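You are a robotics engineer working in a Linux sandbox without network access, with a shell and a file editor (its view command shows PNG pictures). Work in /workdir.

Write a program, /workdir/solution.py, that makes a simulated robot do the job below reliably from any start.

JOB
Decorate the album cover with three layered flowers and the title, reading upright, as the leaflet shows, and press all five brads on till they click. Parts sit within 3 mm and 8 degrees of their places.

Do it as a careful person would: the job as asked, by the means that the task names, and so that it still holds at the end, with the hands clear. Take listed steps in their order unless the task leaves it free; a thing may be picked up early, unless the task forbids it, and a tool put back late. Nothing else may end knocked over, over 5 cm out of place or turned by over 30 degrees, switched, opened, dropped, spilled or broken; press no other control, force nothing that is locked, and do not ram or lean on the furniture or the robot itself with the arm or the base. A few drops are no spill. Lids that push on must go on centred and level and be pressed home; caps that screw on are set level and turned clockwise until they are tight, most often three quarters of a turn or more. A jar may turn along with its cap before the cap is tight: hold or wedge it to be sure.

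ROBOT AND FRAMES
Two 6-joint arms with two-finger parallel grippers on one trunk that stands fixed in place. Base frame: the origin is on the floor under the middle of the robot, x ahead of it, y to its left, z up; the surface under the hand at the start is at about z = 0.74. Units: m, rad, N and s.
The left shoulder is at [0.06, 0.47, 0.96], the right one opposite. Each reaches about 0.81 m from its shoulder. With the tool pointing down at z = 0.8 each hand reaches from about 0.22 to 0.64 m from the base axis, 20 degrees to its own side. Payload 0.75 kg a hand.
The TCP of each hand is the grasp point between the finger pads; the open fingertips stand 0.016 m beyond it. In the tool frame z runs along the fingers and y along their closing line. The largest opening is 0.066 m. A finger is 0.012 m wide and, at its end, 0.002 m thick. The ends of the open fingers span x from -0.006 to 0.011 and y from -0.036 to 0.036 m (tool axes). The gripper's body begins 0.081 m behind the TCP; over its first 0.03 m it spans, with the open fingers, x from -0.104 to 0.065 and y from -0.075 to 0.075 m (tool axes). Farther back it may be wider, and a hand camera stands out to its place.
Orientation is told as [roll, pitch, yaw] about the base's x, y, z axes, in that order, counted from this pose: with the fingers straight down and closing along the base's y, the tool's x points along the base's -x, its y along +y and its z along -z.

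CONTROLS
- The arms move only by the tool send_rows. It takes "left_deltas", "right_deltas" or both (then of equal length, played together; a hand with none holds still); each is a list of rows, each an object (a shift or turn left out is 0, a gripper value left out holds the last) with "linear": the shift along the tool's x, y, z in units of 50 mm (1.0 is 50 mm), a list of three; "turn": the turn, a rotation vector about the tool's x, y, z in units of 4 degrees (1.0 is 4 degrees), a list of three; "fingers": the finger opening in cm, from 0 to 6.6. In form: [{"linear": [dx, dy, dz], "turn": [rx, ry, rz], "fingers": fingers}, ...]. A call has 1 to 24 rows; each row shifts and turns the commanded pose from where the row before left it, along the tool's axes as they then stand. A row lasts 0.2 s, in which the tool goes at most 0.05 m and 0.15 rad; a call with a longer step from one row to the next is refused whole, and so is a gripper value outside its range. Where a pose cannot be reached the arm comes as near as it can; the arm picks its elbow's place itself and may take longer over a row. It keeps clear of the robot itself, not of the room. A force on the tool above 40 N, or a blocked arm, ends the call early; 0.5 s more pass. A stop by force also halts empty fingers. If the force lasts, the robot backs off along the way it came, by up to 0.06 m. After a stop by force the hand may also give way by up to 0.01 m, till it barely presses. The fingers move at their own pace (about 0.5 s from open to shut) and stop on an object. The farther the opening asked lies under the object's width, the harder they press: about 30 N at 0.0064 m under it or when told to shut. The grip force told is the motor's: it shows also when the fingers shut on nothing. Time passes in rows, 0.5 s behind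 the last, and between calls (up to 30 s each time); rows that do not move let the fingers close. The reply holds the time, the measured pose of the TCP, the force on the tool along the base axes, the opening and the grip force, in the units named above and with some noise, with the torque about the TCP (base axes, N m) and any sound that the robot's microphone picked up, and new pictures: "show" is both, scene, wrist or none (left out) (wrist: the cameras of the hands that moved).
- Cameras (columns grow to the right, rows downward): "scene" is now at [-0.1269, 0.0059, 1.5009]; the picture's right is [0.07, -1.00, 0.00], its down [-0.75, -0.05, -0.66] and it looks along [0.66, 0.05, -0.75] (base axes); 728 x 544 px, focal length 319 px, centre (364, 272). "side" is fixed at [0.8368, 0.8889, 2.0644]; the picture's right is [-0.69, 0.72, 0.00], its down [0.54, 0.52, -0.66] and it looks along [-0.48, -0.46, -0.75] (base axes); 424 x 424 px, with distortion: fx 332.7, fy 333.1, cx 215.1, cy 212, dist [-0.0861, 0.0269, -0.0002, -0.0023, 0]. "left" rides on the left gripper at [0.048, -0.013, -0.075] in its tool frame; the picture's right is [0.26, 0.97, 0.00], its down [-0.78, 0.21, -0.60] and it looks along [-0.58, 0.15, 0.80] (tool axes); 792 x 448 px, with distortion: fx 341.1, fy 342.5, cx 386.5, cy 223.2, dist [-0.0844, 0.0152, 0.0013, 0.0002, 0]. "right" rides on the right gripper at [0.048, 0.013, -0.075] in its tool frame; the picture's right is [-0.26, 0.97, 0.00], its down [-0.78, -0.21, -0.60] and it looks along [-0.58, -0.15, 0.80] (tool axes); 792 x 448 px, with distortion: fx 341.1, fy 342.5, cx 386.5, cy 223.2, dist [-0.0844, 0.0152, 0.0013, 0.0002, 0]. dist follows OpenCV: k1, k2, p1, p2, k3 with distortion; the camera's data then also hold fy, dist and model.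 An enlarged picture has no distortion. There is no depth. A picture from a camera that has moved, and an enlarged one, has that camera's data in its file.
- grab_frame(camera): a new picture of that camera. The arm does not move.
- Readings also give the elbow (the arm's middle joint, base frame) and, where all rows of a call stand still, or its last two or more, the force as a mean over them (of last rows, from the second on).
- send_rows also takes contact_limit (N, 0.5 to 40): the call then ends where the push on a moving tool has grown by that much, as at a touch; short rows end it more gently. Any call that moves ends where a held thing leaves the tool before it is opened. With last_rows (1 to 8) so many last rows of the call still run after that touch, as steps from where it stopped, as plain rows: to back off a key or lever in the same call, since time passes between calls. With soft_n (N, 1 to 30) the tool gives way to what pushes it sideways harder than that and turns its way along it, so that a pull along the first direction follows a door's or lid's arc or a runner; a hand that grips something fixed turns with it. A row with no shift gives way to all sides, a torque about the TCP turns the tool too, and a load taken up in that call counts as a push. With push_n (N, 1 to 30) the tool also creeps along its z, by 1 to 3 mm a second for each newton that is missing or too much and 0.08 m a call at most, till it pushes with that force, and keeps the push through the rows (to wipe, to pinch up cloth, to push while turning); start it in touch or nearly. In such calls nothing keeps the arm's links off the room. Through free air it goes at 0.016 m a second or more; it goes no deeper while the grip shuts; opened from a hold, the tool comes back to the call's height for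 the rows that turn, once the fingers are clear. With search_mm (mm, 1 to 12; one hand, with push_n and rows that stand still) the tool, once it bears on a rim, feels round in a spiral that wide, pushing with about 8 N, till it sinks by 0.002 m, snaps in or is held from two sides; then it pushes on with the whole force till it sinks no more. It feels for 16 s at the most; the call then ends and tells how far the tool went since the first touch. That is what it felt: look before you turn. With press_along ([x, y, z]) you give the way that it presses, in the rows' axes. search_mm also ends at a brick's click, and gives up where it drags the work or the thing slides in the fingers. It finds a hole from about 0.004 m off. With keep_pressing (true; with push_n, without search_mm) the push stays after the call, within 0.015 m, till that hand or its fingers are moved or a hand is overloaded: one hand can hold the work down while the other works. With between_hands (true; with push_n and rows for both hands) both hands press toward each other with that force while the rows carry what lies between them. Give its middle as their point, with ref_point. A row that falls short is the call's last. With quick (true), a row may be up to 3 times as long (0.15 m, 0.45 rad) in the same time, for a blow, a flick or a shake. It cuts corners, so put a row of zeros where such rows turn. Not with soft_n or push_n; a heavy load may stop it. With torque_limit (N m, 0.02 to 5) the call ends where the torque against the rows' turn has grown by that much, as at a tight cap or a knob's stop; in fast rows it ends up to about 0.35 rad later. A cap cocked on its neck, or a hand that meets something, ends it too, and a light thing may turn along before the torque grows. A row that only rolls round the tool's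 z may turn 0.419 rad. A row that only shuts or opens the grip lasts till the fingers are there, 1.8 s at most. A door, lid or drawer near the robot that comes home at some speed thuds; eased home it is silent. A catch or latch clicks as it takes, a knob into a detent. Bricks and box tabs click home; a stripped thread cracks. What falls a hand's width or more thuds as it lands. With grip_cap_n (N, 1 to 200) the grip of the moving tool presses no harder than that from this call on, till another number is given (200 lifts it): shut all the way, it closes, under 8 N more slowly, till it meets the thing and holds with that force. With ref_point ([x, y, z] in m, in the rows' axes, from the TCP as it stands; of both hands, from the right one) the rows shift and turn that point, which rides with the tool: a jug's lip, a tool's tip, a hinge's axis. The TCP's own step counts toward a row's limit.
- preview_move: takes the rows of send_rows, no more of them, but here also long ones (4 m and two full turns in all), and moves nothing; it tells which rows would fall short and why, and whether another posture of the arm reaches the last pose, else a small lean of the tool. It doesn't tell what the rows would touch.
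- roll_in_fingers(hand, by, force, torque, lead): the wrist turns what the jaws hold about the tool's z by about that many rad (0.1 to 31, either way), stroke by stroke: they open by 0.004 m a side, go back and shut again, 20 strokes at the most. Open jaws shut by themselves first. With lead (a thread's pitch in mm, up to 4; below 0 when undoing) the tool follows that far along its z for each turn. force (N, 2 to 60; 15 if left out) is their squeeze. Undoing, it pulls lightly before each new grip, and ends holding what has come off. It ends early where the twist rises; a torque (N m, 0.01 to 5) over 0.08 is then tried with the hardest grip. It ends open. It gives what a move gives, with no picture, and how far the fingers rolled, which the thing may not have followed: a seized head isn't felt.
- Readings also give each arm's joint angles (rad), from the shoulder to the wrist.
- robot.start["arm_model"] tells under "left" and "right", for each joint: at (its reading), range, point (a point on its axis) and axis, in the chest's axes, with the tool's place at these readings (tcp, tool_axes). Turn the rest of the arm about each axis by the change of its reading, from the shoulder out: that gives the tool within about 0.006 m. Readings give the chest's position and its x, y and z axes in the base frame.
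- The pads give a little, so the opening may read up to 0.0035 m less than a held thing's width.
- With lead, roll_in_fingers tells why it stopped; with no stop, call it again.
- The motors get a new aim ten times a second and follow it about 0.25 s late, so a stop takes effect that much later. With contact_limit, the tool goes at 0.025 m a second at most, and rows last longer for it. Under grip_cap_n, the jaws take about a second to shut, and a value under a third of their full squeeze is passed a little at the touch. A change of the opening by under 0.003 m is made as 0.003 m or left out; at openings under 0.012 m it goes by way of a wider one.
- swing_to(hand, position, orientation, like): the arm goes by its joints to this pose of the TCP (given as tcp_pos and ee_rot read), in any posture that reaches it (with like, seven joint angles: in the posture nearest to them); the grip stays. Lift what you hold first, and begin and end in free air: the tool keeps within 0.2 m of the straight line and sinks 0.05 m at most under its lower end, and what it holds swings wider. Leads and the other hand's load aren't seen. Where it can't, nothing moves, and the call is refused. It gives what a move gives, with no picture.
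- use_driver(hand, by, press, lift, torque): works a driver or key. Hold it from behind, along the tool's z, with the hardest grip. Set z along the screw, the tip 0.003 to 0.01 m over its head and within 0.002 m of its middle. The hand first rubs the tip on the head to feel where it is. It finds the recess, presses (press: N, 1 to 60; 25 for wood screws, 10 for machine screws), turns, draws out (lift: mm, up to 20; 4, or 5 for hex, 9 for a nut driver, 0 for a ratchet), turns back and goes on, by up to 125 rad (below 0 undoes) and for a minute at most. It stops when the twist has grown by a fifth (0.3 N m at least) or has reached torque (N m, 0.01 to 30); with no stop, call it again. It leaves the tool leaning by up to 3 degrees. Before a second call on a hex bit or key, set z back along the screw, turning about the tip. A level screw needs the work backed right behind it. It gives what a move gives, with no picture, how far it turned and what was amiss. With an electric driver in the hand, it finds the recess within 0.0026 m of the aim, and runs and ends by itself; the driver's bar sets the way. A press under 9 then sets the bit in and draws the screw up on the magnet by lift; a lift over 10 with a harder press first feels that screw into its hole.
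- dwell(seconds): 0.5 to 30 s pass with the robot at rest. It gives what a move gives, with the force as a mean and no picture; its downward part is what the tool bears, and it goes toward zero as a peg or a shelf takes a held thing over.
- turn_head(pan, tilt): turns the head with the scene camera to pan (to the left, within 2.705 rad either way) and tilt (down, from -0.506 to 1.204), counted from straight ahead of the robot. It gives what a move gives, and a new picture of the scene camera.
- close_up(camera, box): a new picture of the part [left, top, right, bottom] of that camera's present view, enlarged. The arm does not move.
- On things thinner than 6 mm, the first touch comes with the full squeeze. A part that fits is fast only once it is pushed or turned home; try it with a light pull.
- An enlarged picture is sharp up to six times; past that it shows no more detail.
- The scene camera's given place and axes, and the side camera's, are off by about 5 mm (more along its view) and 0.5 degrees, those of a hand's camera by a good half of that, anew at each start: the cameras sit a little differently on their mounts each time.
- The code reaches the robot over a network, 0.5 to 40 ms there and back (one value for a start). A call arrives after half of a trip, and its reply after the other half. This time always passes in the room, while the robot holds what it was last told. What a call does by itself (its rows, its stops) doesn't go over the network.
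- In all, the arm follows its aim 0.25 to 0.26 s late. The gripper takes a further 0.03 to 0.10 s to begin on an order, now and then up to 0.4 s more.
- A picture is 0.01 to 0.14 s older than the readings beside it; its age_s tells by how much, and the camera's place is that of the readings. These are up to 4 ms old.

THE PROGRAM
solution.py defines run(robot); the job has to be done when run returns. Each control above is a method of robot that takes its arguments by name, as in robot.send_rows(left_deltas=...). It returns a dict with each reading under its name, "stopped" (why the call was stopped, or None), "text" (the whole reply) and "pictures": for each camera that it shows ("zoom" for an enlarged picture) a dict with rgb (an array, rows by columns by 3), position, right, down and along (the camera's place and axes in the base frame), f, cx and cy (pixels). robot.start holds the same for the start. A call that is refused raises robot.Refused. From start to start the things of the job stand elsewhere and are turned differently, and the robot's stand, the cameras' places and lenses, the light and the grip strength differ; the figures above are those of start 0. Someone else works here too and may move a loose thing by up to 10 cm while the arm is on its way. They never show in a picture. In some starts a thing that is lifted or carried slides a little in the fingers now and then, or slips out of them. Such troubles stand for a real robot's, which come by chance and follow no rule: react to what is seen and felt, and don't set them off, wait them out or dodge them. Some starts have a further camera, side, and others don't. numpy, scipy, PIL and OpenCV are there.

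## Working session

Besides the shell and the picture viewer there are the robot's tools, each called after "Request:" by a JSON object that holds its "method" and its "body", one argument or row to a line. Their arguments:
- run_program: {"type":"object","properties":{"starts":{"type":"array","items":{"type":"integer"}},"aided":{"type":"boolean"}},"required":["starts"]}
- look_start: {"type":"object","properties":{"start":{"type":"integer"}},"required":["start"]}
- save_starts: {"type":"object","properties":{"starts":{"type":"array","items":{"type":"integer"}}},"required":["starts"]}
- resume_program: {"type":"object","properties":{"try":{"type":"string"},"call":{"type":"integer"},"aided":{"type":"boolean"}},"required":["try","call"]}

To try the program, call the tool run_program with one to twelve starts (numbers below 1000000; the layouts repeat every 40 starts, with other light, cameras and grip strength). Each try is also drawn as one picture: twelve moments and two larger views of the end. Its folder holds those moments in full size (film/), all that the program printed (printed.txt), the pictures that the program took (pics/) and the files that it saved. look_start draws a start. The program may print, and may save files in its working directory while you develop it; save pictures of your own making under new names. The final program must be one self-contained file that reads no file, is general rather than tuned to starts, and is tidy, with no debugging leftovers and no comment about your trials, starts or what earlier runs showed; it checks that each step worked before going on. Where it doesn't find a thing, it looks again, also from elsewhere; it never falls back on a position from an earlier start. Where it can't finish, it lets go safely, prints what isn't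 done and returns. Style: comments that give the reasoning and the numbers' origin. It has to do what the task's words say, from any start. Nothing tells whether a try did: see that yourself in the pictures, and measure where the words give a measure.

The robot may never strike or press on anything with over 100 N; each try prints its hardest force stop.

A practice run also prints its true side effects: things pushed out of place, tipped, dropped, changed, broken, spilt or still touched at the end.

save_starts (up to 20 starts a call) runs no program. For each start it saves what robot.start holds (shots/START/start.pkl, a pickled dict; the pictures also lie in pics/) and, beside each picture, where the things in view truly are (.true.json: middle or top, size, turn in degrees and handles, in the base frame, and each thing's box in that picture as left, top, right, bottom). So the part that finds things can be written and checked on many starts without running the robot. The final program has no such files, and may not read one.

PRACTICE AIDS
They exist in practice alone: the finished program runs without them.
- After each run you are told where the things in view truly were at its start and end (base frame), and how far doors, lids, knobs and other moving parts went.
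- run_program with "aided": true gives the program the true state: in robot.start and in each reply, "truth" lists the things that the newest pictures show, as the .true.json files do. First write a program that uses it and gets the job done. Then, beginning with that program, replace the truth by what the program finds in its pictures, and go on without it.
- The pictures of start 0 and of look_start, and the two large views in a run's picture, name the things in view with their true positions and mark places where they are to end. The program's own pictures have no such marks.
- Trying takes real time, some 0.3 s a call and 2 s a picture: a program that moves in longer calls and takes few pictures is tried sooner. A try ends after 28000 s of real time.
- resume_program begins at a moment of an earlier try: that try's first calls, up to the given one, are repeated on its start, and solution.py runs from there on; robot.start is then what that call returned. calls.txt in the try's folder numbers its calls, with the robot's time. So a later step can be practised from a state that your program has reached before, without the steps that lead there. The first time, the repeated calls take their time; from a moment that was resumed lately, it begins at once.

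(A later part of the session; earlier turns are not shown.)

```bash
cd /workdir; wc -l src/*.py dev/*.py; cat src/a_geometry.py src/b_arm.py
```

```text
   106 src/a_geometry.py
   266 src/b_arm.py
   192 src/c_view.py
   370 src/d_parts.py
   161 src/e_plan.py
   348 src/f_job.py
    18 dev/an1.py
    58 dev/an10.py
    16 dev/an11.py
    11 dev/an12.py
    22 dev/an13.py
    19 dev/an2.py
    13 dev/an3.py
    25 dev/an4.py
    13 dev/an5.py
    23 dev/an6.py
    24 dev/an7.py
    45 dev/an8.py
    37 dev/an9.py
     6 dev/build.py
    38 dev/env.py
    72 dev/lib0.py
    20 dev/ortho.py
    20 dev/plot.py
    38 dev/rec.py
     6 dev/show.py
     8 dev/summ.py
    18 dev/summ2.py
     4 dev/t1.py
    30 dev/t10.py
    11 dev/t11.py
    14 dev/t12.py
     7 dev/t2.py
    18 dev/t3.py
     4 dev/t4.py
    14 dev/t5.py
    13 dev/t6.py
    29 dev/t7.py
    19 dev/t8.py
    14 dev/t9.py
    11 dev/tile.py
    28 dev/tl.py
    93 dev/vis0.py
    39 dev/x1.py
  2341 total
"""Decorate the album cover: three layered flowers, the title plate and five brads.

The arms are soft and their readings are off by millimetres and degrees, while a hole has to
meet a post within little more than a millimetre. So nothing is done by dead reckoning:

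* The head camera maps the board: its printed grid, the ferns on the cover, posts and parts.
* Each hand picture is matched to that map, which tells where the hand truly is. The readings
  are corrected from these sightings and then bridge the last few centimetres.
* Each part is measured where it lies, again in the fingers, and once more in its place.

Lengths are in mm and angles in rad, headings and tilts in degrees. Poses are 4 x 4 matrices,
mostly in the board's frame: origin in the middle of its top, x away from the robot, z up.
"""
import itertools
from collections import namedtuple

import cv2
import numpy as np
from numpy.linalg import inv, norm
from scipy.ndimage import gaussian_filter1d
from scipy.optimize import linear_sum_assignment
from scipy.spatial.transform import Rotation


class Trouble(Exception):
    """A step did not work out; the caller looks again and tries anew."""


# ---------------------------------------------------------------------------------------------
# Geometry
# ---------------------------------------------------------------------------------------------

X, Y, Z = range(3)


def frame(rotation, position):
    pose = np.eye(4)
    pose[:3, :3], pose[:3, 3] = rotation, position
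    return pose


def shift(x, y, z):
    return frame(np.eye(3), (x, y, z))


def turn(axis, angle):
    """The turn about a coordinate axis; an array of angles gives an array of poses."""
    pose = np.tile(np.eye(4), np.shape(angle) + (1, 1))
    a, b = (axis + 1) % 3, (axis + 2) % 3
    pose[..., a, a] = pose[..., b, b] = np.cos(angle)
    pose[..., b, a], pose[..., a, b] = np.sin(angle), -np.sin(angle)
    return pose


def apply(pose, points):
    return np.asarray(points, float) @ pose[:3, :3].T + pose[:3, 3]


def twist(pose):
    """Shift and rotation vector of a pose."""
    return np.r_[pose[:3, 3], Rotation.from_matrix(pose[:3, :3]).as_rotvec()]


def from_twist(values):
    return frame(Rotation.from_rotvec(values[3:]).as_matrix(), values[:3])


def nudged(pose, values):
    """The pose shifted, and turned about its own origin, along the outer axes."""
    return frame(from_twist(values)[:3, :3] @ pose[:3, :3], pose[:3, 3] + values[:3])


def between(start, end, count):
    """So many even steps along the straight way, the last one being `end`."""
    step = twist(inv(start) @ end) / count
    return [start @ from_twist(step * k) for k in range(1, count + 1)]


def at_height(pose, z):
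    return shift(0, 0, z - pose[Z, 3]) @ pose


def apart(one, other):
    """The level distance between two poses."""
    return norm(one[:2, 3] - other[:2, 3])


def yaw_of(pose):
    return np.arctan2(-pose[X, Y], pose[Y, Y])


def wrapped(angle, period=2 * np.pi):
    return (angle + period / 2) % period - period / 2


def ring(radius, z, count=48):
    angle = np.arange(count) * 2 * np.pi / count
    return np.c_[radius * np.cos(angle), radius * np.sin(angle), np.full(count, float(z))]


def attitude(heading, tilt):
    """The tool leaning by `tilt`, fingers toward `heading`, with the hand camera on top.

    At a tilt of 30 degrees that camera looks straight down on what the fingers hold.
    """
    return turn(Z, np.radians(heading)) @ turn(Y, -np.radians(tilt)) @ turn(X, np.pi)


# ---------------------------------------------------------------------------------------------
# Arms
# ---------------------------------------------------------------------------------------------

class Chain:
    """Kinematics of one arm in the base frame; the dimensions are those of its arm_model."""

    UPPER, FORE, HAND = 305.85, 300.0, 199.74
    RAISED = 1.3748                     # slope of the upper arm when the shoulder reads zero

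    def __init__(self, hand):
        self.sign = -1 if hand == "left" else 1     # the left arm counts its rolls backward
        self.shoulder = np.array([60.2, -470.0 * self.sign, 959.9])

    def links(self, q):
        """The TCP's pose, and a point and the direction of each joint's axis."""
        joints = ((Z, q[0], 0), (Y, q[1] - self.RAISED, self.UPPER),
                  (Y, q[2] + self.RAISED - np.pi / 2, self.FORE),
                  (X, q[3], 0), (Y, q[4], 0), (X, q[5], self.HAND))
        pose, points, axes = shift(*self.shoulder), [], []
        for axis, angle, length in joints:
            sign = 1 if axis == Y else self.sign
            points.append(pose[:3, 3])
            axes.append(sign * pose[:3, axis])
            pose = pose @ turn(axis, sign * angle) @ shift(length, 0, 0)
        return pose @ turn(Y, np.pi / 2), np.array(points), np.array(axes)

    def pose(self, q):
        return self.links(q)[0]

    def jacobian(self, q):
        """Shift and turn of the TCP, along the tool's axes, per rad of each joint."""
        pose, points, axes = self.links(q)
        return np.c_[np.cross(axes, pose[:3, 3] - points) @ pose[:3, :3], axes @ pose[:3, :3]].T

    def joints(self, pose):
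        """Joint angles for one or many TCP poses, elbow up; out of reach the arm is straight."""
        wrist = pose[..., :3, 3] - self.HAND * pose[..., :3, Z] - self.shoulder
        waist = np.arctan2(wrist[..., Y], wrist[..., X])
        excess = (wrist ** 2).sum(-1) - self.UPPER ** 2 - self.FORE ** 2
        bend = np.arccos(np.clip(excess / (2 * self.UPPER * self.FORE), -1, 1))
        slope = (np.arctan2(wrist[..., Z], norm(wrist[..., :2], axis=-1))
                 + np.arctan2(self.FORE * np.sin(bend), self.UPPER + self.FORE * np.cos(bend)))
        rest = turn(Y, slope - bend) @ turn(Z, -waist) @ pose @ turn(Y, -np.pi / 2)
        return np.stack([self.sign * waist, self.RAISED - slope, bend + np.pi / 2 - self.RAISED,
                         self.sign * np.arctan2(rest[..., Y, X], -rest[..., Z, X]),
                         np.arccos(np.clip(rest[..., X, X], -1, 1)),
                         self.sign * np.arctan2(rest[..., X, Y], rest[..., X, Z])], -1)


class Calibration:
    """Where the tool truly is at given joint readings, learnt from the hand's pictures.

    A Gaussian process: each joint has an offset that drifts with the posture, and the board and
    the camera's mount are a little off. It is exact at the latest sighting.
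    """

    JOINTS = np.array([0.015, 0.01, 0.01, 0.045, 0.04, 0.045])  # the tool is off by 2 to 6 degrees
    BOARD = np.diag([8.0, 8.0, 3.0]) ** 2               # the head camera's error at the board
    MOUNT = np.diag([3.0] * 3 + [0.008] * 3) ** 2
    NOISE = np.diag([0.5] * 3 + [0.004] * 3) ** 2

    def __init__(self, chain):
        self.chain = chain
        self.sightings = []
        self.postures = self.pulls = np.zeros((0, 6))
        self.base = self.flange = np.eye(4)

    def kinship(self, q):
        """How much a joint's offset in these postures has in common with that in each sighted one."""
        return 1 + 0.1 * np.exp(-((q[..., None, :5] - self.postures[:, :5]) ** 2).sum(-1))

    def add(self, q, tool):
        """At these readings the TCP was seen in this pose."""
        reading = self.chain.pose(q)
        self.sightings = self.sightings[-49:] + [
            (q, self.chain.jacobian(q) * self.JOINTS, np.eye(6, 3) @ reading[:3, :3].T, twist(inv(reading) @ tool))]
        self.postures, jacobians, axes, errors = (np.vstack(column) for column in zip(*self.sightings))
        count = len(self.sightings)
        table = (np.kron(self.kinship(self.postures), np.ones((6, 6))) * (jacobians @ jacobians.T)
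                 + axes @ self.BOARD @ axes.T + np.tile(self.MOUNT, (count, count))
                 + np.kron(np.eye(count), self.NOISE))
        weights = np.linalg.solve(table, errors.ravel())
        self.pulls = (jacobians * weights[:, None]).reshape(count, 6, 6).sum(1) * self.JOINTS
        self.base = shift(*self.BOARD @ axes.T @ weights)
        self.flange = self.flange @ inv(self.pose(q)) @ tool

    def pose(self, q):
        return self.base @ self.chain.pose(q + self.kinship(q) @ self.pulls) @ self.flange

    def joints(self, tool):
        true = self.chain.joints(inv(self.base) @ tool @ inv(self.flange))
        q = true
        for _ in range(3):
            q = true - self.kinship(q) @ self.pulls
        q[..., 5] = wrapped(q[..., 5])
        return q


class Arm:
    """One arm, steered by its "toe": the point midway between the fingertips' lower corners."""

    WIDEST = 66.0
    PARKED = np.array([0.1, -0.35, 2.3, 0, 1.0, -2.6])      # beside the head camera's view of the board
    # The joints' ranges; the elbow's ends just short of straight, where it would flip over.
    LOWEST = np.array([-3.05, -1.81, 0.25, -3.05, -1.83, -3.05])
    HIGHEST = np.array([3.05, 1.22, 3.1, 3.05, 2.19, 3.05])
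    # Weight and friction hold each joint this far (mrad) short of its aim after it has moved down
    # its scale, and after it has moved up, with the elbow nearly straight, half bent and folded.
    ELBOWS = (0.55, 1.3, 2.4)
    LAGS = np.array([[[-3, -57, -32, -3, 3, -4], [3, -6, -8, 2, 10, 4]],
                     [[-3, -52, -15, -3, -4, -4], [3, -5, 2, 2, 3, 4]],
                     [[-3, -33, -11, -3, -6, -4], [3, -1, 6, 2, 1, 4]]])
    STIFFNESS = np.array([130, 230, 230, 80, 140, 10]) * 1000.0         # N mm per rad

    def __init__(self, robot, hand):
        self.robot, self.hand = robot, hand
        self.chain = Chain(hand)
        self.calibration = Calibration(self.chain)
        self.board = np.eye(4)                      # the board's pose, once it has been found
        self.toe = shift(-2, 0, 16)                 # from the TCP; measured in the first pictures
        self.grey = None                            # the board's colour in this hand's camera
        self.take(robot.start)
        self.aim = self.reading
        camera = inv(self.reading) @ told_pose(robot.start["pictures"][hand])
        self.mount = frame(camera[:3, :3], (48, 13 * self.chain.sign, -75))

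    def take(self, reply):
        """Keep the readings of a reply."""
        self.reply = reply
        angles = Rotation.from_euler("xyz", reply[self.hand + "_ee_rot"])
        self.reading = frame(angles.as_matrix() @ np.diag([-1, 1, -1]),
                             1000 * np.array(reply[self.hand + "_tcp_pos"]))
        self.q = self.chain.joints(self.reading)
        self.width = 1000 * reply[self.hand + "_width"]

    @property
    def tool(self):
        return inv(self.board) @ self.calibration.pose(self.q)

    @property
    def pose(self):
        return self.tool @ self.toe

    def sighted(self, camera):
        """Learn from a picture that has shown the hand camera's true pose."""
        self.calibration.add(self.q, self.board @ camera @ inv(self.mount))

    def joints_for(self, pose):
        """The joint readings at which the toe truly has this pose."""
        return self.calibration.joints(self.board @ pose @ inv(self.toe))

    def send(self, aims, fingers=None, **options):
        """Lead the commanded TCP through these poses (base frame), within the limits of a row."""
        rows = []
        for aim in aims:
            way = twist(inv(self.aim) @ aim)
            for pose in between(self.aim, aim, 1 + int(max(norm(way[:3]) / 49, norm(way[3:]) / 0.148))):
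                step = twist(inv(self.aim) @ pose).round(9)
                rows.append({"linear": (step[:3] / 50).tolist(),
                             "turn": (np.degrees(step[3:]) / 4).tolist()})
                self.aim = pose
        if fingers is not None:
            rows[0]["fingers"] = float(np.clip(fingers, 0, self.WIDEST)) / 10
        for first in range(0, len(rows), 24):
            self.take(self.robot.send_rows(**{self.hand + "_deltas": rows[first:first + 24]}, **options))
            if self.reply["stopped"]:
                self.aim = self.reading
                raise Trouble(f"the {self.hand} arm was stopped: {self.reply['stopped']}")

    def follow(self, path, trim=0, **options):
        """Go through these joint angles, aiming ahead of each joint by as much as it lags."""
        aims, way = [], np.zeros(6)
        for before, q in zip([self.q] + path, path):
            way = np.clip(way + (q - before) / 0.001, -1, 1)
            down, up = np.apply_along_axis(lambda lags: np.interp(q[2], self.ELBOWS, lags), 0, self.LAGS)
            lead = (up + down + way * (up - down)) / 2000 + trim
            aims.append(self.chain.pose(np.clip(q + lead, self.LOWEST, self.HIGHEST)))
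        self.send(aims, **options)

    def reaches(self, pose):
        q = self.joints_for(pose)
        return (self.LOWEST < q).all() and (q < self.HIGHEST).all()

    def line(self, goal, step=20.0, **options):
        """Move the toe along a straight line."""
        way = twist(inv(self.pose) @ goal)
        count = 1 + int(max(norm(way[:3]) / step, norm(way[3:]) / 0.1))
        path = self.joints_for(np.array(between(self.pose, goal, count)))
        self.follow(list(self.q + wrapped(path - self.q)), **options)

    def travel(self, goal, **options):
        """Go a long way by the joints, which keeps them in range, and never dip on the way."""
        start, end = self.q, self.joints_for(goal)
        heights = self.pose[Z, 3], goal[Z, 3]
        # With the camera on top the last joint is near one end of its range; to get to the other
        # end the hand spins once round, which swings the fingers and their load lower.
        arch = 45 if abs(end[5] - start[5]) > 2 else 0
        count = 2 + int(max(norm(goal[:3, 3] - self.pose[:3, 3]) / 42, abs(end - start).max() / 0.14))
        path = []
        for share in np.arange(1, count) / count:
            q = start + share * (end - start)
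            height = (inv(self.board) @ self.calibration.pose(q) @ self.toe)[Z, 3]
            wanted = np.interp(share, (0, 1), heights) + arch * min(1, 5 * share, 5 - 5 * share)
            path.append(self.chain.joints(shift(0, 0, max(0, wanted - height)) @ self.chain.pose(q)))
        self.follow(path + [end], **options)

    def settle(self, goal, across, height, angle=0.03, point=(0, 0, 0), above=0.0):
        """Correct until `point` (toe frame) is this close to where the goal puts it.

        With `above`, it stops so much higher, on the arc along which `sink` leads to the goal.
        Every move lands a little off, and the big joints move in jerks. So each correction
        uses the lightest joints that can make it, at the price of a slight lean.
        """
        tolerance = np.array([across, across, height, angle, angle, angle])
        weights = np.array([3, 3, 1.5, 1, 1, 1])
        shear, trim = np.eye(6), np.zeros(6)
        if above:
            arc = self.slopes(point)[:, 1]
            shear[:2, Z] = -arc[:2] / arc[Z]
        for _ in range(25):
            now, wanted = self.pose @ shift(*point), goal @ shift(*point)
            miss = shear @ np.r_[wanted[:3, 3] - now[:3, 3], twist(wanted @ inv(now))[3:]]
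            miss = (miss + (0, 0, above, 0, 0, 0)) / tolerance
            if max(norm(miss[:2]), abs(miss[Z]), norm(miss[3:])) < 1:
                return
            slopes = shear @ self.slopes(point) / tolerance[:, None]
            for joints in ([3, 4, 5], [0, 3, 4, 5], [0, 2, 3, 4, 5], list(range(6))):
                step = np.zeros(6)
                step[joints] = np.linalg.pinv(slopes[:, joints] * weights[:, None]) @ (miss * weights)
                if norm(miss - slopes @ step) < 0.8:
                    break
            aimed = self.q + step
            self.follow([aimed], trim)
            trim = np.clip(trim + 0.3 * (aimed - self.q), -0.012, 0.012)
        raise Trouble(f"the {self.hand} hand does not come to rest where it should")

    def sink(self, depth, **options):
        """Lower the hand by the shoulder alone: the other joints stay put and add no errors."""
        step = np.eye(6)[1] * -depth / self.slopes((0, 0, 0))[Z, 1]
        self.follow([self.q + share * step for share in (0.25, 0.5, 0.75, 1)], **options)

    def press(self, force):
        """Push straight down. Each joint gets the lead that its share of the force takes; a
        lower aim alone would make the soft arm shove forward as well."""
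        lead = -force * self.slopes((0, 0, 0))[Z] / self.STIFFNESS
        self.follow([self.q + share * lead for share in np.linspace(0.2, 1, 8)])

    def slopes(self, point):
        """Shift and turn of `point` (toe frame), along the board's axes, per rad of each joint."""
        shifts, turns = self.tool[:3, :3] @ self.chain.jacobian(self.q).reshape(2, 3, 6)
        lever = apply(self.pose, point) - self.tool[:3, 3]
        return np.r_[shifts + np.cross(turns.T, lever).T, turns]

    def park(self):
        """Let the robot find its own way to the side, from well above the work."""
        if abs(self.q - self.PARKED).max() < 0.2:
            return
        if self.pose[Z, 3] < 90:
            self.line(at_height(self.pose, 100))
        self.aim = self.chain.pose(self.PARKED)
        angles = Rotation.from_matrix(self.aim[:3, :3] @ np.diag([-1, 1, -1])).as_euler("xyz")
        self.take(self.robot.swing_to(hand=self.hand, position=(self.aim[:3, 3] / 1000).tolist(),
                                      orientation=angles.tolist(), like=np.insert(self.PARKED, 2, 0).tolist()))
```

```bash
cd /workdir; cat src/c_view.py
```

```text
# ---------------------------------------------------------------------------------------------
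# Pictures and the map of the board
# ---------------------------------------------------------------------------------------------

# The kit, as measured on it. The board lies on the table and the cover in brackets on the board.
TABLE_HEIGHT = 740.0
BOARD_HALF, BOARD_THICKNESS = np.array([165.0, 345.0]), 18.0
COVER_MIDDLE, COVER_HALF, COVER_TOP = np.array([40.0, 0.0]), 102.5, 3.0
SPINE = 14.0                            # the brown strip along the cover's left edge
COVER_GREEN = np.array([0.50, 0.69, 0.42])      # as multiples of the board's grey
GRID_PITCH, GRID_ORIGIN = 25.42, np.array([0.1, -12.7])
# Built into the board: nine pinned stands for the rosettes and a pair of rests for the title.
STANDS, STAND_TOP, PIN_TOP = np.array(list(itertools.product((80, -10, -100), (265, 175, -250)))), 12.0, 16.0
TITLE_REST, TITLE_REST_TOP = np.array([-115, 0]), 10.0


def told_pose(picture):
    """The camera's pose in the base frame, as the robot believes it to be."""
    axes = np.array([picture["right"], picture["down"], picture["along"]]).T
    return frame(Rotation.from_matrix(axes).as_matrix(), 1000 * np.array(picture["position"]))


def lattice(middle, half, spacing):
    """Points of a level patch round `middle`; rows run along x and columns along y."""
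    counts = np.ceil(np.broadcast_to(half, 2) / spacing - 1e-6)
    x, y = np.meshgrid(*[np.arange(-n, n + 1) * spacing for n in counts], indexing="ij")
    return np.stack([x, y, np.zeros_like(x)], -1) + middle


class View:
    """A picture with its lens and its camera's pose."""

    def __init__(self, picture, pose):
        self.rgb = np.asarray(picture["rgb"], np.float32)
        self.size = np.array(self.rgb.shape[1::-1])
        self.pose = pose
        self.focal = np.array([picture["f"], picture.get("fy", picture["f"])])
        self.centre = np.array([picture["cx"], picture["cy"]]) - 0.5
        self.distortion = np.array(picture.get("dist", np.zeros(5)), float)
        self.free = np.ones(self.rgb.shape[:2], np.float32)     # 0 where the fingers are
        self.grey = None                                        # the board's colour in this camera
        self.ceiling = np.percentile(self.rgb.max(-1), 99.7)    # where its colours wash out

    @property
    def near(self):
        return self.pose[Z, 3] < 300

    def project(self, points):
        local = apply(inv(self.pose), points)
        depth = np.maximum(local[..., Z], 1.0)
        x, y = local[..., X] / depth, local[..., Y] / depth
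        k1, k2, p1, p2, k3 = self.distortion
        r = np.minimum(x * x + y * y, 4)
        gain = 1 + r * (k1 + r * (k2 + r * k3))
        return self.centre + self.focal * np.stack(
            [x * gain + 2 * p1 * x * y + p2 * (r + 2 * x * x),
             y * gain + 2 * p2 * x * y + p1 * (r + 2 * y * y)], -1)

    def at(self, pixels, layer=None):
        """The picture, or another layer of its size, at these pixels (two axes of them at most)."""
        grid = np.float32(pixels).reshape(-1, pixels.shape[-2], 2)
        if layer is None:
            values = cv2.remap(self.rgb, grid, None, cv2.INTER_LINEAR, borderMode=cv2.BORDER_REPLICATE)
            return values.reshape(pixels.shape[:-1] + (3,))
        return cv2.remap(layer, grid, None, cv2.INTER_NEAREST).reshape(pixels.shape[:-1])

    def colours(self, points):
        return self.at(self.project(points))

    def shows(self, points):
        return self.at(self.project(points), self.free) > 0

    def slid(self, pose, z):
        """The pose moved along the line of sight to this height."""
        ray = pose[:3, 3] - self.pose[:3, 3]
        return shift(*ray * (z - pose[Z, 3]) / ray[Z]) @ pose

    def off_centre(self, point):
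        """0 in the middle of the picture, 1 at its border."""
        return abs(2 * self.project(point) / self.size - 1).max()


def fit_pose(pose, residuals, scale, spread):
    """One robust Gauss-Newton step; `spread` is how freely each of the six components may move."""
    now = residuals(pose)
    weights = np.repeat(1 / (scale + (now ** 2).sum(1) / scale), now.shape[1])
    slopes = np.array([(residuals(nudged(pose, probe * 1e-4)) - now).ravel() * 1e4
                       for probe in np.diag(spread)]).T * weights[:, None]
    step = np.linalg.solve(slopes.T @ slopes + np.eye(6), -slopes.T @ (now.ravel() * weights))
    return nudged(pose, step * spread)


class BoardMap:
    """Marks by which a camera finds its pose: the grid's crossings and patches of the ferns."""

    SPACING, HALF = 0.4, 7.2            # a mark is 37 x 37 samples, about as fine as the pictures

    def __init__(self, views):
        """Map the board from enlarged pictures of the head camera, and correct their pose."""
        line = np.exp(-0.5 * (lattice(0, self.HALF, self.SPACING)[..., :2] / 0.5) ** 2)
        cross = np.float32(line.max(-1))
        cross -= cv2.GaussianBlur(cross, (0, 0), 3)
        self.marks = [(point, cross)
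                      for point in lattice((*GRID_ORIGIN, 0), BOARD_HALF, GRID_PITCH).reshape(-1, 3)
                      if (abs(point[:2]) < BOARD_HALF - 8).all()
                      and abs(point[:2] - COVER_MIDDLE).max() > COVER_HALF + 10]
        points, misses = self.register(views, 10)
        # The printed lines are not quite evenly spaced: put each where it is seen.
        for point, _ in self.marks:
            for axis in (X, Y):
                same = abs(points[:, axis] - point[axis]) < 2
                point[axis] += np.median(misses[same, axis]) if same.any() else 0
        for point in lattice((*COVER_MIDDLE, COVER_TOP), 94, 9.4).reshape(-1, 3):
            view = min(views, key=lambda view: view.off_centre(point))
            patch = view.colours(lattice(point, self.HALF + 8 * self.SPACING, self.SPACING))
            pattern, inner = self.relief(patch)[8:-8, 8:-8], patch[8:-8, 8:-8] / view.grey
            detail = np.linalg.eigvalsh(np.cov([slope.ravel() for slope in np.gradient(pattern)]))
            # Only flat, green patches with detail in every direction: no posts, no blank cloth.
            if detail[0] > 1e-4 and (inner[..., 1] > 1.08 * inner[..., 0]).mean() > 0.995:
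                self.marks.append((point, pattern))

    @staticmethod
    def relief(patch):
        """Fine light and dark detail, free of shadows and of the picture's brightness."""
        light = np.log(patch @ np.float32([0.4, 0.5, 0.1]) + 8)
        return np.clip(cv2.GaussianBlur(light, (0, 0), 0.7) - cv2.GaussianBlur(light, (0, 0), 3),
                       -0.12, 0.12)

    def matches(self, view, reach):
        """Each mark that is found within `reach`, with the camera's ray to it."""
        shown = view.shows(np.array([point for point, _ in self.marks]))
        for point, pattern in itertools.compress(self.marks, shown):
            if point[Z] == 0 and reach > GRID_PITCH / 2:
                continue                # so far off, one crossing cannot be told from the next
            patch = self.relief(view.colours(lattice(point, self.HALF + reach, self.SPACING)))
            score = cv2.matchTemplate(patch, pattern, cv2.TM_CCOEFF_NORMED)
            i, j = np.unravel_index(score.argmax(), score.shape)
            if score[i, j] > 0.5 and 0 < min(i, j) and max(i, j) < len(score) - 1:
                before, peak, after = np.array([score[i - 1:i + 2, j], score[i, j - 1:j + 2]]).T
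                place = (i, j) + (before - after) / (2 * (before - 2 * peak + after) - 1e-9)
                seen = point + (*(place - len(score) // 2) * self.SPACING, 0)
                yield point, apply(inv(view.pose), seen)

    def register(self, views, reach):
        """Correct the pose that these views share. Gives the matched marks and their misses."""
        def misses(pose):
            rays = local @ pose[:3, :3].T
            return (pose[:3, 3] + rays * (points - pose[:3, 3])[:, Z:] / rays[:, Z:] - points)[:, :2]

        pose = views[0].pose
        for within in (reach, 4, 1.6):
            found = [match for view in views for match in self.matches(view, within)]
            if len(found) < 6:
                raise Trouble("too little of the board is in view")
            points, local = map(np.array, zip(*found))
            for scale in np.geomspace(within, 0.2, 10):
                pose = fit_pose(pose, misses, scale, [20] * 3 + [0.1] * 3)
            for view in views:
                view.pose = pose
        good = norm(misses(pose), axis=1) < 0.8
        if good.sum() < max(6, 0.6 * len(good)):
            raise Trouble("the picture does not match the board")
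        # The white balance comes from the plain ground round the marks, where it is not in shadow.
        greys = []
        for point in points[good]:
            view = min(views, key=lambda view: view.off_centre(point))
            plain = np.percentile(view.colours(point + ring(6, 0, 21)), 30, axis=0)
            greys.append(plain / COVER_GREEN if point[Z] else plain)
        greys.sort(key=sum)
        for view in views:
            view.grey = np.median(greys[len(greys) // 3:], 0)
        return points[good], misses(pose)[good]


def find_board(picture):
    """The board's pose in the base frame, from the green cover on it; None if that isn't seen."""
    view = View(picture, told_pose(picture))
    spacing, top = 2.0, TABLE_HEIGHT + BOARD_THICKNESS
    points = lattice((550, 0, top + COVER_TOP), (400, 600), spacing)
    red, green, blue = np.moveaxis(cv2.GaussianBlur(view.colours(points), (0, 0), 1) + 8, -1, 0)
    mask = np.uint8((green > 1.05 * red) & (green * green > 1.5 * red * blue) & view.shows(points))
    mask = cv2.morphologyEx(mask, cv2.MORPH_OPEN, np.ones((3, 3), np.uint8))
    for contour in cv2.findContours(mask, cv2.RETR_EXTERNAL, cv2.CHAIN_APPROX_NONE)[0]:
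        outline = np.float32(points[contour[:, 0, 1], contour[:, 0, 0], :2])
        middle, sides, angle = cv2.minAreaRect(outline)
        if (abs(np.array(sides) - (2 * COVER_HALF - SPINE / 2)).max() < 22
                and cv2.contourArea(outline) > 0.8 * sides[0] * sides[1]):
            yaw = np.radians(wrapped(angle, 90))
            return shift(*middle, top) @ turn(Z, yaw) @ shift(*(-COVER_MIDDLE + (0, SPINE / 2)), 0)
    return None
```

```bash
cd /workdir; cat src/d_parts.py
```

```text
# ---------------------------------------------------------------------------------------------
# Finding things by their outlines
# ---------------------------------------------------------------------------------------------

# Red, green and blue as multiples of the board's grey, which takes out light and colour cast.
COLOURS = {"white": (1.73, 1.68, 1.69), "yellow": (1.74, 1.40, 0.15), "red": (1.31, 0.37, 0.34),
           "pink": (1.73, 1.18, 1.37), "orange": (1.71, 0.87, 0.26), "brown": (1.21, 0.80, 0.49),
           "teal": (0.37, 0.83, 0.86), "cream": (1.76, 1.64, 1.46), "copper": (0.56, 0.31, 0.13),
           "black": (0.25, 0.25, 0.25)}


def colour_gap(view, colours, name, darkest=0.3):
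    """How far these colours are from the named one, in the shade or light that suits best."""
    shades = np.geomspace(0.15, 3.2, 30) if name == "copper" else np.geomspace(darkest, 1.25, 20)
    light = (shades[:, None] * view.grey * COLOURS[name]) ** 2
    # What one channel has too much of spills into the others.
    light += 0.15 * np.maximum(light.max(1, keepdims=True) - view.ceiling ** 2, 0)
    tones = np.sqrt(np.minimum(np.sqrt(light), view.ceiling) + 20, dtype=np.float32)
    seen = np.sqrt(colours + 20)
    squares = ((seen ** 2).sum(-1, keepdims=True) - 2 * seen @ tones.T) / (tones ** 2).sum(1) + 1
    return np.sqrt(np.maximum(squares.min(-1), 0))


def loop(points, slack=1.0):
    """A closed curve as rows of point, direction and slack (how inexact the edge is, 1 at best)."""
    return np.c_[points, np.roll(points, -1, 0) - np.roll(points, 1, 0), np.full(len(points), slack)]


def strokes(ends, spacing):
    """Straight edges, in the same form."""
    rows = []
    for start, end in ends:
        count = 1 + int(norm(end - start) / spacing)
        rows += [np.r_[start + (end - start) * (k + 0.5) / count, end - start, 1] for k in range(count)]
    return np.array(rows)


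def silhouette(view, pose, corners, spacing):
    """The outline of a convex body as this camera sees it."""
    hull = corners[cv2.convexHull(np.float32(view.project(apply(pose, corners))), returnPoints=False)[:, 0]]
    return strokes(zip(hull, np.roll(hull, -1, 0)), spacing)


NO_EDGES = np.zeros((0, 7))


# Each shape tells the pictures its `outline`, its `inner` edges and where its colour shows (`skin`),
# and tells the hand its `width` between the fingers, the headings at which they bear squarely
# (`grips`), how far under its middle they may reach (`grip_depth`) and how hard they `squeeze`.

class Rosette:
    """A paper flower with a hub; at yaw 0 a petal points to the right, as in the leaflet."""

    height, squeeze = 5.0, 10           # paper: a light grip
    grips = np.arange(18, 360, 36)
    attitudes = [np.eye(4)]
    inner = np.r_[loop(ring(6.18, 2.5, 20)), loop(ring(2.53, 2.5, 20))]     # hub and hole

    def __init__(self, radius, petals, waves, grip_depth):
        """`waves` is the rim's distance from the middle, as a cosine series over one petal."""
        self.radius, self.period, self.grip_depth = radius, 2 * np.pi / petals, grip_depth
        self.width = 1.9 * radius
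        self.footprint = (0, 0, radius)
        self.skin = np.r_[ring(0.6 * radius, 1, 12), ring(0.8 * radius, 1, 12)]
        rim = ring(1, 0, 12 * petals)
        phase = petals * np.arctan2(rim[:, X], -rim[:, Y])
        rim *= sum(wave * np.cos(k * phase) for k, wave in enumerate(waves))[:, None]
        self.petals = loop(rim, 2.0)    # no two petals are quite alike

    def outline(self, view, pose):
        return self.petals


class Title:
    """The title plate; at yaw 0 it reads upright."""

    height, width, radius, period = 4.0, 32.0, 50.0, np.pi
    grip_depth, squeeze = 2.5, 12
    grips = np.array([90, 270])
    attitudes = turn(Z, np.radians(np.arange(-90, 90, 5)))
    footprint = (16, 47, 0)
    corners = np.array(list(itertools.product((-15.9, 15.9), (-46.9, 46.9), (-2, 2))))
    skin = np.array(list(itertools.product((-12, 12), range(-42, 43, 12), [2])))
    inner = np.vstack([loop(ring(2.75, 2, 20) + (0, y, 0)) for y in (-37, 37)])

    def outline(self, view, pose):
        return silhouette(view, pose, self.corners, 3)

    @staticmethod
    def uprightness(view, pose):
        """Above 0 if the word reads upright in this pose: only tall letters stand out of its line."""
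        points = lattice((0, 0, 2), (11, 24), 0.3)
        light = view.colours(apply(pose, points))[..., 1]
        ink = light < 0.75 * cv2.dilate(light, np.ones((9, 9), np.uint8))
        heights = points[ink & view.shows(apply(pose, points))][:, X]
        if len(heights) < 300:
            return 0.0
        return (((heights - heights.mean()) / heights.std()) ** 3).mean()


class Brad:
    """A copper cap, chamfered on top, with the hole for the post in its flat underside."""

    height, width, radius, period = 10.0, 14.0, 7.0, 0
    grip_depth, squeeze = 2.8, 60       # it is pressed home in this grip
    grips = np.arange(0, 360, 10)
    attitudes = [np.eye(4), turn(Y, np.pi), *turn(Z, np.arange(12) * np.pi / 6) @ turn(Y, -np.pi / 2)]
    footprint = (0, 0, 7)
    corners = np.r_[ring(7, -5), ring(7, 2), ring(5, 5)]
    skin = np.r_[ring(4, 4, 8), ring(5.5, 1, 12)]
    inner = NO_EDGES

    def outline(self, view, pose):
        return silhouette(view, pose, self.corners, 1)


class Disc:
    """A flat circle: the foot of a post, or the hole in a brad."""

    height, period, inner, attitudes = 0.0, 0, NO_EDGES, [np.eye(4)]

    def __init__(self, radius):
        self.radius = radius
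        self.skin = ring(0.75 * radius, 0, 12)

    def outline(self, view, pose):
        return loop(ring(self.radius, 0, 40))


class Fingers:
    """The two fingers at an opening, in the toe's frame, as measured in hand pictures."""

    inner = NO_EDGES

    def __init__(self, opening):
        self.opening = opening
        self.radius = opening / 2 + 20
        self.skin = np.array([self.section(side, back).mean(0) for side in (-1, 1) for back in (6, 12, 18)])

    def section(self, side, back):
        """A finger's corners so far behind its end: inner lower, inner upper, outer upper, outer lower."""
        inner, outer = self.opening / 2 - 0.15 + 0.104 * back, self.opening / 2 + 1.4 + 0.45 * back
        lower, upper = -0.375 * back, 10 + 0.2 * back
        return np.array([(lower, inner, back), (upper, inner, back),
                         (upper, outer, back), (lower, outer, back)]) * (1, side, -1)

    def outline(self, view, pose):
        ends = []
        for side in (-1, 1):
            end, behind = self.section(side, 0), self.section(side, 16)
            ends += [(end[0], end[1]), (end[0], behind[0]), (end[2], behind[2])]
        return strokes(ends, 0.7)

    def hide(self, view, toe):
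        """Mark the pixels that the fingers cover, and a little more for their blurred edges."""
        for side in (-1, 1):
            corners = apply(toe, np.r_[self.section(side, 0), self.section(side, 70)])
            hull = cv2.convexHull(np.int32(view.project(corners).round()))
            cv2.fillConvexPoly(view.free, hull, 0)
            cv2.polylines(view.free, [hull], True, 0, 5)


def distinct(finds):
    """Of finds (pose, merit, ...) that lie together only the best, and the best of all first."""
    kept = []
    for find in sorted(finds, key=lambda find: -find[1])[:300]:
        if all(apart(find[0], other[0]) > 8 for other in kept):
            kept.append(find)
    return kept


def search(view, shape, colour, trials, reach, count=3):
    """Likely poses: each trial pose is slid level, up to `reach`, over edges and colour that suit."""
    spacing = 0.6 if shape.radius < 10 or reach < 20 else 1.0
    border = int(shape.radius / spacing) + 12
    camera, found, layers = view.pose[:3, 3], [], {}
    for trial in trials:
        middle = trial[:3, 3]
        if tuple(middle) not in layers:
            points = lattice(middle, reach + border * spacing, spacing)
            colours, shown = cv2.GaussianBlur(view.colours(points), (0, 0), 0.6), view.shows(points)
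            dx, dy = np.gradient(np.log(colours + 15), axis=(0, 1))
            # An edge's direction as a doubled angle, so that light-dark and dark-light count
            # alike; its strength levels off, so that no single hard edge decides.
            gain = shown / ((dx * dx + dy * dy).sum(-1) + 0.005)
            edges = [cv2.GaussianBlur(np.float32(layer.sum(-1) * gain), (0, 0), 1)
                     for layer in (dx * dx - dy * dy, 2 * dx * dy)]
            # White is told from the grey board by its brightness, except in the hand's shadow.
            darkest = 0.72 if colour in ("white", "cream") and not view.near else 0.3
            likeness = np.exp(-(colour_gap(view, colours, colour, darkest) / 0.08) ** 2)
            layers[tuple(middle)] = points, *edges, np.float32(np.where(shown, likeness, 0.5))
        points, straight, slanted, likeness = layers[tuple(middle)]

        def on_plane(local):
            rays = apply(trial, local) - camera
            return (camera + rays * (middle - camera)[Z] / rays[:, Z:] - middle)[:, :2] / spacing

        def mean_over(layer, local, weights):
            kernel = np.zeros((2 * border + 1,) * 2, np.float32)
            cells = np.clip(on_plane(local).round().astype(int) + border, 0, 2 * border)
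            np.add.at(kernel, tuple(cells.T), weights / len(local))
            return cv2.matchTemplate(layer, kernel, cv2.TM_CCORR)

        outline, along, _ = np.hsplit(shape.outline(view, trial), [3, 6])
        direction = on_plane(outline + 0.01 * along) - on_plane(outline)
        doubled = 2 * np.arctan2(direction[:, X], -direction[:, Y])
        score = ((mean_over(straight, outline, np.cos(doubled)) + mean_over(slanted, outline, np.sin(doubled)))
                 * mean_over(likeness, shape.skin, 1))
        peaks = (score == cv2.dilate(score, np.ones((11, 11), np.uint8))) & (score > max(0.03, score.max() / 4))
        found += [(frame(trial[:3, :3], points[i + border, j + border]), score[i, j])
                  for i, j in np.argwhere(peaks)]
    return [pose for pose, _ in distinct(found)[:count]]


def nearest_edges(view, pose, edges, reach):
    """For each point of an outline: the sharpest edge within `reach` mm across it.

    Gives that edge's pixel, the outline's normal in pixels per mm, and whether there is an edge.
    """
    points = apply(pose, edges[:, :3])
    pixels = view.project(points)
    normals = (view.project(apply(pose, edges[:, :3] + 0.01 * edges[:, 3:6])) - pixels)[:, ::-1] * (1, -1)
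    normals /= norm(normals, axis=1, keepdims=True) + 1e-12
    scale = view.focal[0] / apply(inv(view.pose), pose[:3, 3])[Z]
    within = np.maximum(reach * scale * edges[:, 6:], 1.5)
    half = np.ceil(2 * within.max()) + 5
    steps = np.arange(-half, half + 1) / 2
    profile = view.at(pixels[:, None] + steps[:, None] * normals[:, None])
    slope = gaussian_filter1d(profile, 1.4, axis=1, order=1) / (profile.mean(1, keepdims=True) + 15)
    # A change of hue counts for more than one of brightness, which a shadow makes too.
    strength = norm(slope - 0.6 * slope.mean(-1, keepdims=True), axis=-1)
    best = (strength * (abs(steps) <= within)).argmax(1)
    before, peak, after = (strength[np.arange(len(best)), best + k] for k in (-1, 0, 1))
    sharp = (peak > np.maximum(before, after)) & (peak > 0.009)
    offset = steps[best] + sharp * (before - after) / (4 * (before - 2 * peak + after) - 1e-12)
    return pixels + offset[:, None] * normals, normals / scale, sharp & view.shows(points)


def refine(view, shape, pose, spread, reaches=(1.5, 0.9, 0.6)):
    """Fit the shape's outline to the picture. Gives the pose and the share of it that is met."""
    def misses(trial):
        gaps = (view.project(apply(trial, edges[:, :3])) - pixels) * normals / edges[:, 6:]
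        return gaps.sum(1, keepdims=True)[sharp]

    for reach in reaches:
        edges = np.r_[shape.outline(view, pose), shape.inner]
        pixels, normals, sharp = nearest_edges(view, pose, edges, reach)
        if sharp.sum() < 10:
            return pose, 0.0
        for scale in (reach / 2, reach / 3, reach / 4):
            pose = fit_pose(pose, misses, scale, spread)
    shown = view.shows(apply(pose, edges[:, :3])).sum()
    return pose, np.exp(-(misses(pose) / 0.4) ** 2).sum() / max(shown, 0.55 * len(edges))


def coloured_share(view, shape, colour, pose):
    """The share of the outline that has this colour on its inside and another on its outside."""
    rim = view.project(apply(pose, shape.outline(view, pose)[:, :3]))
    outward = rim - view.project(pose[:3, 3])
    outward *= 3 / norm(outward, axis=1, keepdims=True)
    shown = view.at(rim - outward, view.free) * view.at(rim + outward, view.free) > 0
    inside, outside = view.at(rim - 1.5 * outward), view.at(rim + outward)
    gap_in, gap_out = colour_gap(view, np.array([inside, outside]), colour)
    differs = (gap_out > gap_in + 0.04) | (inside.sum(1) > 1.06 * outside.sum(1))
    return (shown & differs & (gap_in < 0.12)).sum() / max(shown.sum(), 0.5 * len(rim))


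def measure_toe(view, arm):
    """Where the fingertips are relative to the TCP, as seen from the camera's nominal mount."""
    view.pose = arm.mount
    view.free[:] = 1
    fingers = Fingers(arm.width)
    trials = [shift(-0.55 * depth, 0, 16 + depth) for depth in range(-9, 10, 3)]   # along the view
    fits = [refine(view, fingers, pose, [2, 2, 2, 0, 0, 0])
            for trial in trials for pose in search(view, fingers, "black", [trial], 12, 1)]
    return max(fits, key=lambda fit: fit[1], default=(None, 0.0))


def ground(pose):
    """Height of the cover, the board or the table, whichever is uppermost there."""
    if abs(pose[:2, 3] - COVER_MIDDLE).max() < COVER_HALF:
        return COVER_TOP
    return 0.0 if (abs(pose[:2, 3]) < BOARD_HALF + 1).all() else -BOARD_THICKNESS


def overturned(pose):
    """0 for a part that is upright, 1 on its side and 2 on its head."""
    return int(round(1 - pose[Z, Z]))


def half_height(shape, pose):
    return shape.radius if overturned(pose) == 1 else shape.height / 2


class Part:
    """One thing to put on the cover: what it looks like, where it is and where it belongs."""

    def __init__(self, name, shape, colour, place, tip):
        self.name, self.shape, self.colour = name, shape, colour
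        self.place = place              # poses are those of a part's middle
        self.tip = tip                  # the height of its post
        self.pose = None
        self.done = False

    def fit(self, view, pose, rise=0):
        """The part's exact pose near this one, and how well it is met: 0 for the wrong colour.

        With `rise` its height is fitted too, by its size; that takes a picture from nearby.
        """
        turns = self.shape.period or overturned(pose) == 1
        pose, quality = refine(view, self.shape, pose, [2, 2, rise, 0, 0, 0.1 if turns else 0])
        if self.off_colour(view, pose) > 0.1:
            return pose, 0.0
        return pose, quality * coloured_share(view, self.shape, self.colour, pose)

    def off_colour(self, view, pose):
        skin = apply(pose, self.shape.skin)
        colours = view.colours(skin)[view.shows(skin)]
        return np.median(colour_gap(view, colours, self.colour)) if len(colours) > 4 else 1.0

    def resting(self, view, pose):
        """The pose moved along the line of sight until the part rests on what is there."""
        half = half_height(self.shape, pose)
        supports = [(self.place[Z, 3] - half, [self.place[:2, 3]], 3.5)]
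        if isinstance(self.shape, Rosette):
            supports.append((STAND_TOP, STANDS, 3))
        if isinstance(self.shape, Title):
            supports.append((TITLE_REST_TOP, [TITLE_REST], 15))
        for level, spots, within in supports:
            there = view.slid(pose, level + half)
            if norm(there[:2, 3] - spots, axis=1).min() < within:
                return there
        return next(view.slid(pose, level + half) for level in (COVER_TOP, 0, -BOARD_THICKNESS)
                    if ground(view.slid(pose, level + half)) >= level)

    def examine(self, view, rough):
        """The best fit at a rough find, among the ways in which such a part can lie."""
        if isinstance(self.shape, Rosette):
            trials = [rough @ turn(Z, share * self.shape.period) for share in (0, 1 / 3, -1 / 3)]
        elif isinstance(self.shape, Brad):
            trials = [shift(*rough[:3, 3]) @ attitude for attitude in self.shape.attitudes]
        else:
            trials = [rough]
        fits = [self.fit(view, self.resting(view, trial)) for trial in trials]
        if isinstance(self.shape, Brad):
            # From above it has the same outline on its head as upright: the hole decides.
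            hole = refine(view, Disc(2.3), fits[1][0] @ shift(0, 0, -Brad.height / 2), [0.2, 0.2, 0, 0, 0, 0], (0.8, 0.6))
            NOTE('brad', q=np.round([fits[0][1], fits[1][1], max(f[1] for f in fits[2:]), hole[1]], 2), at=fits[0][0][:3, 3].round(), index=view.index)
            del fits[0 if hole[1] > 0.7 else 1]
        return max(fits, key=lambda fit: fit[1])

    def sightings(self, view, around, reach, levels, count=2):
        """Such parts within `reach` of a spot, lying at about one of these levels; the best first."""
        trials = [shift(*around[:2], level + self.shape.height / 2) @ attitude
                  for level in levels for attitude in self.shape.attitudes]
        finds = [self.examine(view, rough) for rough in search(view, self.shape, self.colour, trials, reach, count)]
        return distinct([(pose, quality, view) for pose, quality in finds if quality > 0.5])

    def in_place(self):
        """Well within the 3 mm and 8 degrees that are asked for."""
        turned = wrapped(yaw_of(self.pose) - yaw_of(self.place)) if self.shape.period else 0
        return (not overturned(self.pose) and abs(turned) < np.radians(6)
                and apart(self.pose, self.place) < 2 and abs(self.pose[Z, 3] - self.place[Z, 3]) < 2)

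    def held_at(self, opening):
        """Whether fingers that have shut this far are on the part; the pads give by up to 3.5 mm."""
        least = Brad.height if isinstance(self.shape, Brad) else self.shape.width
        return least - 3.5 < opening < 1.06 * self.shape.width + 1
```

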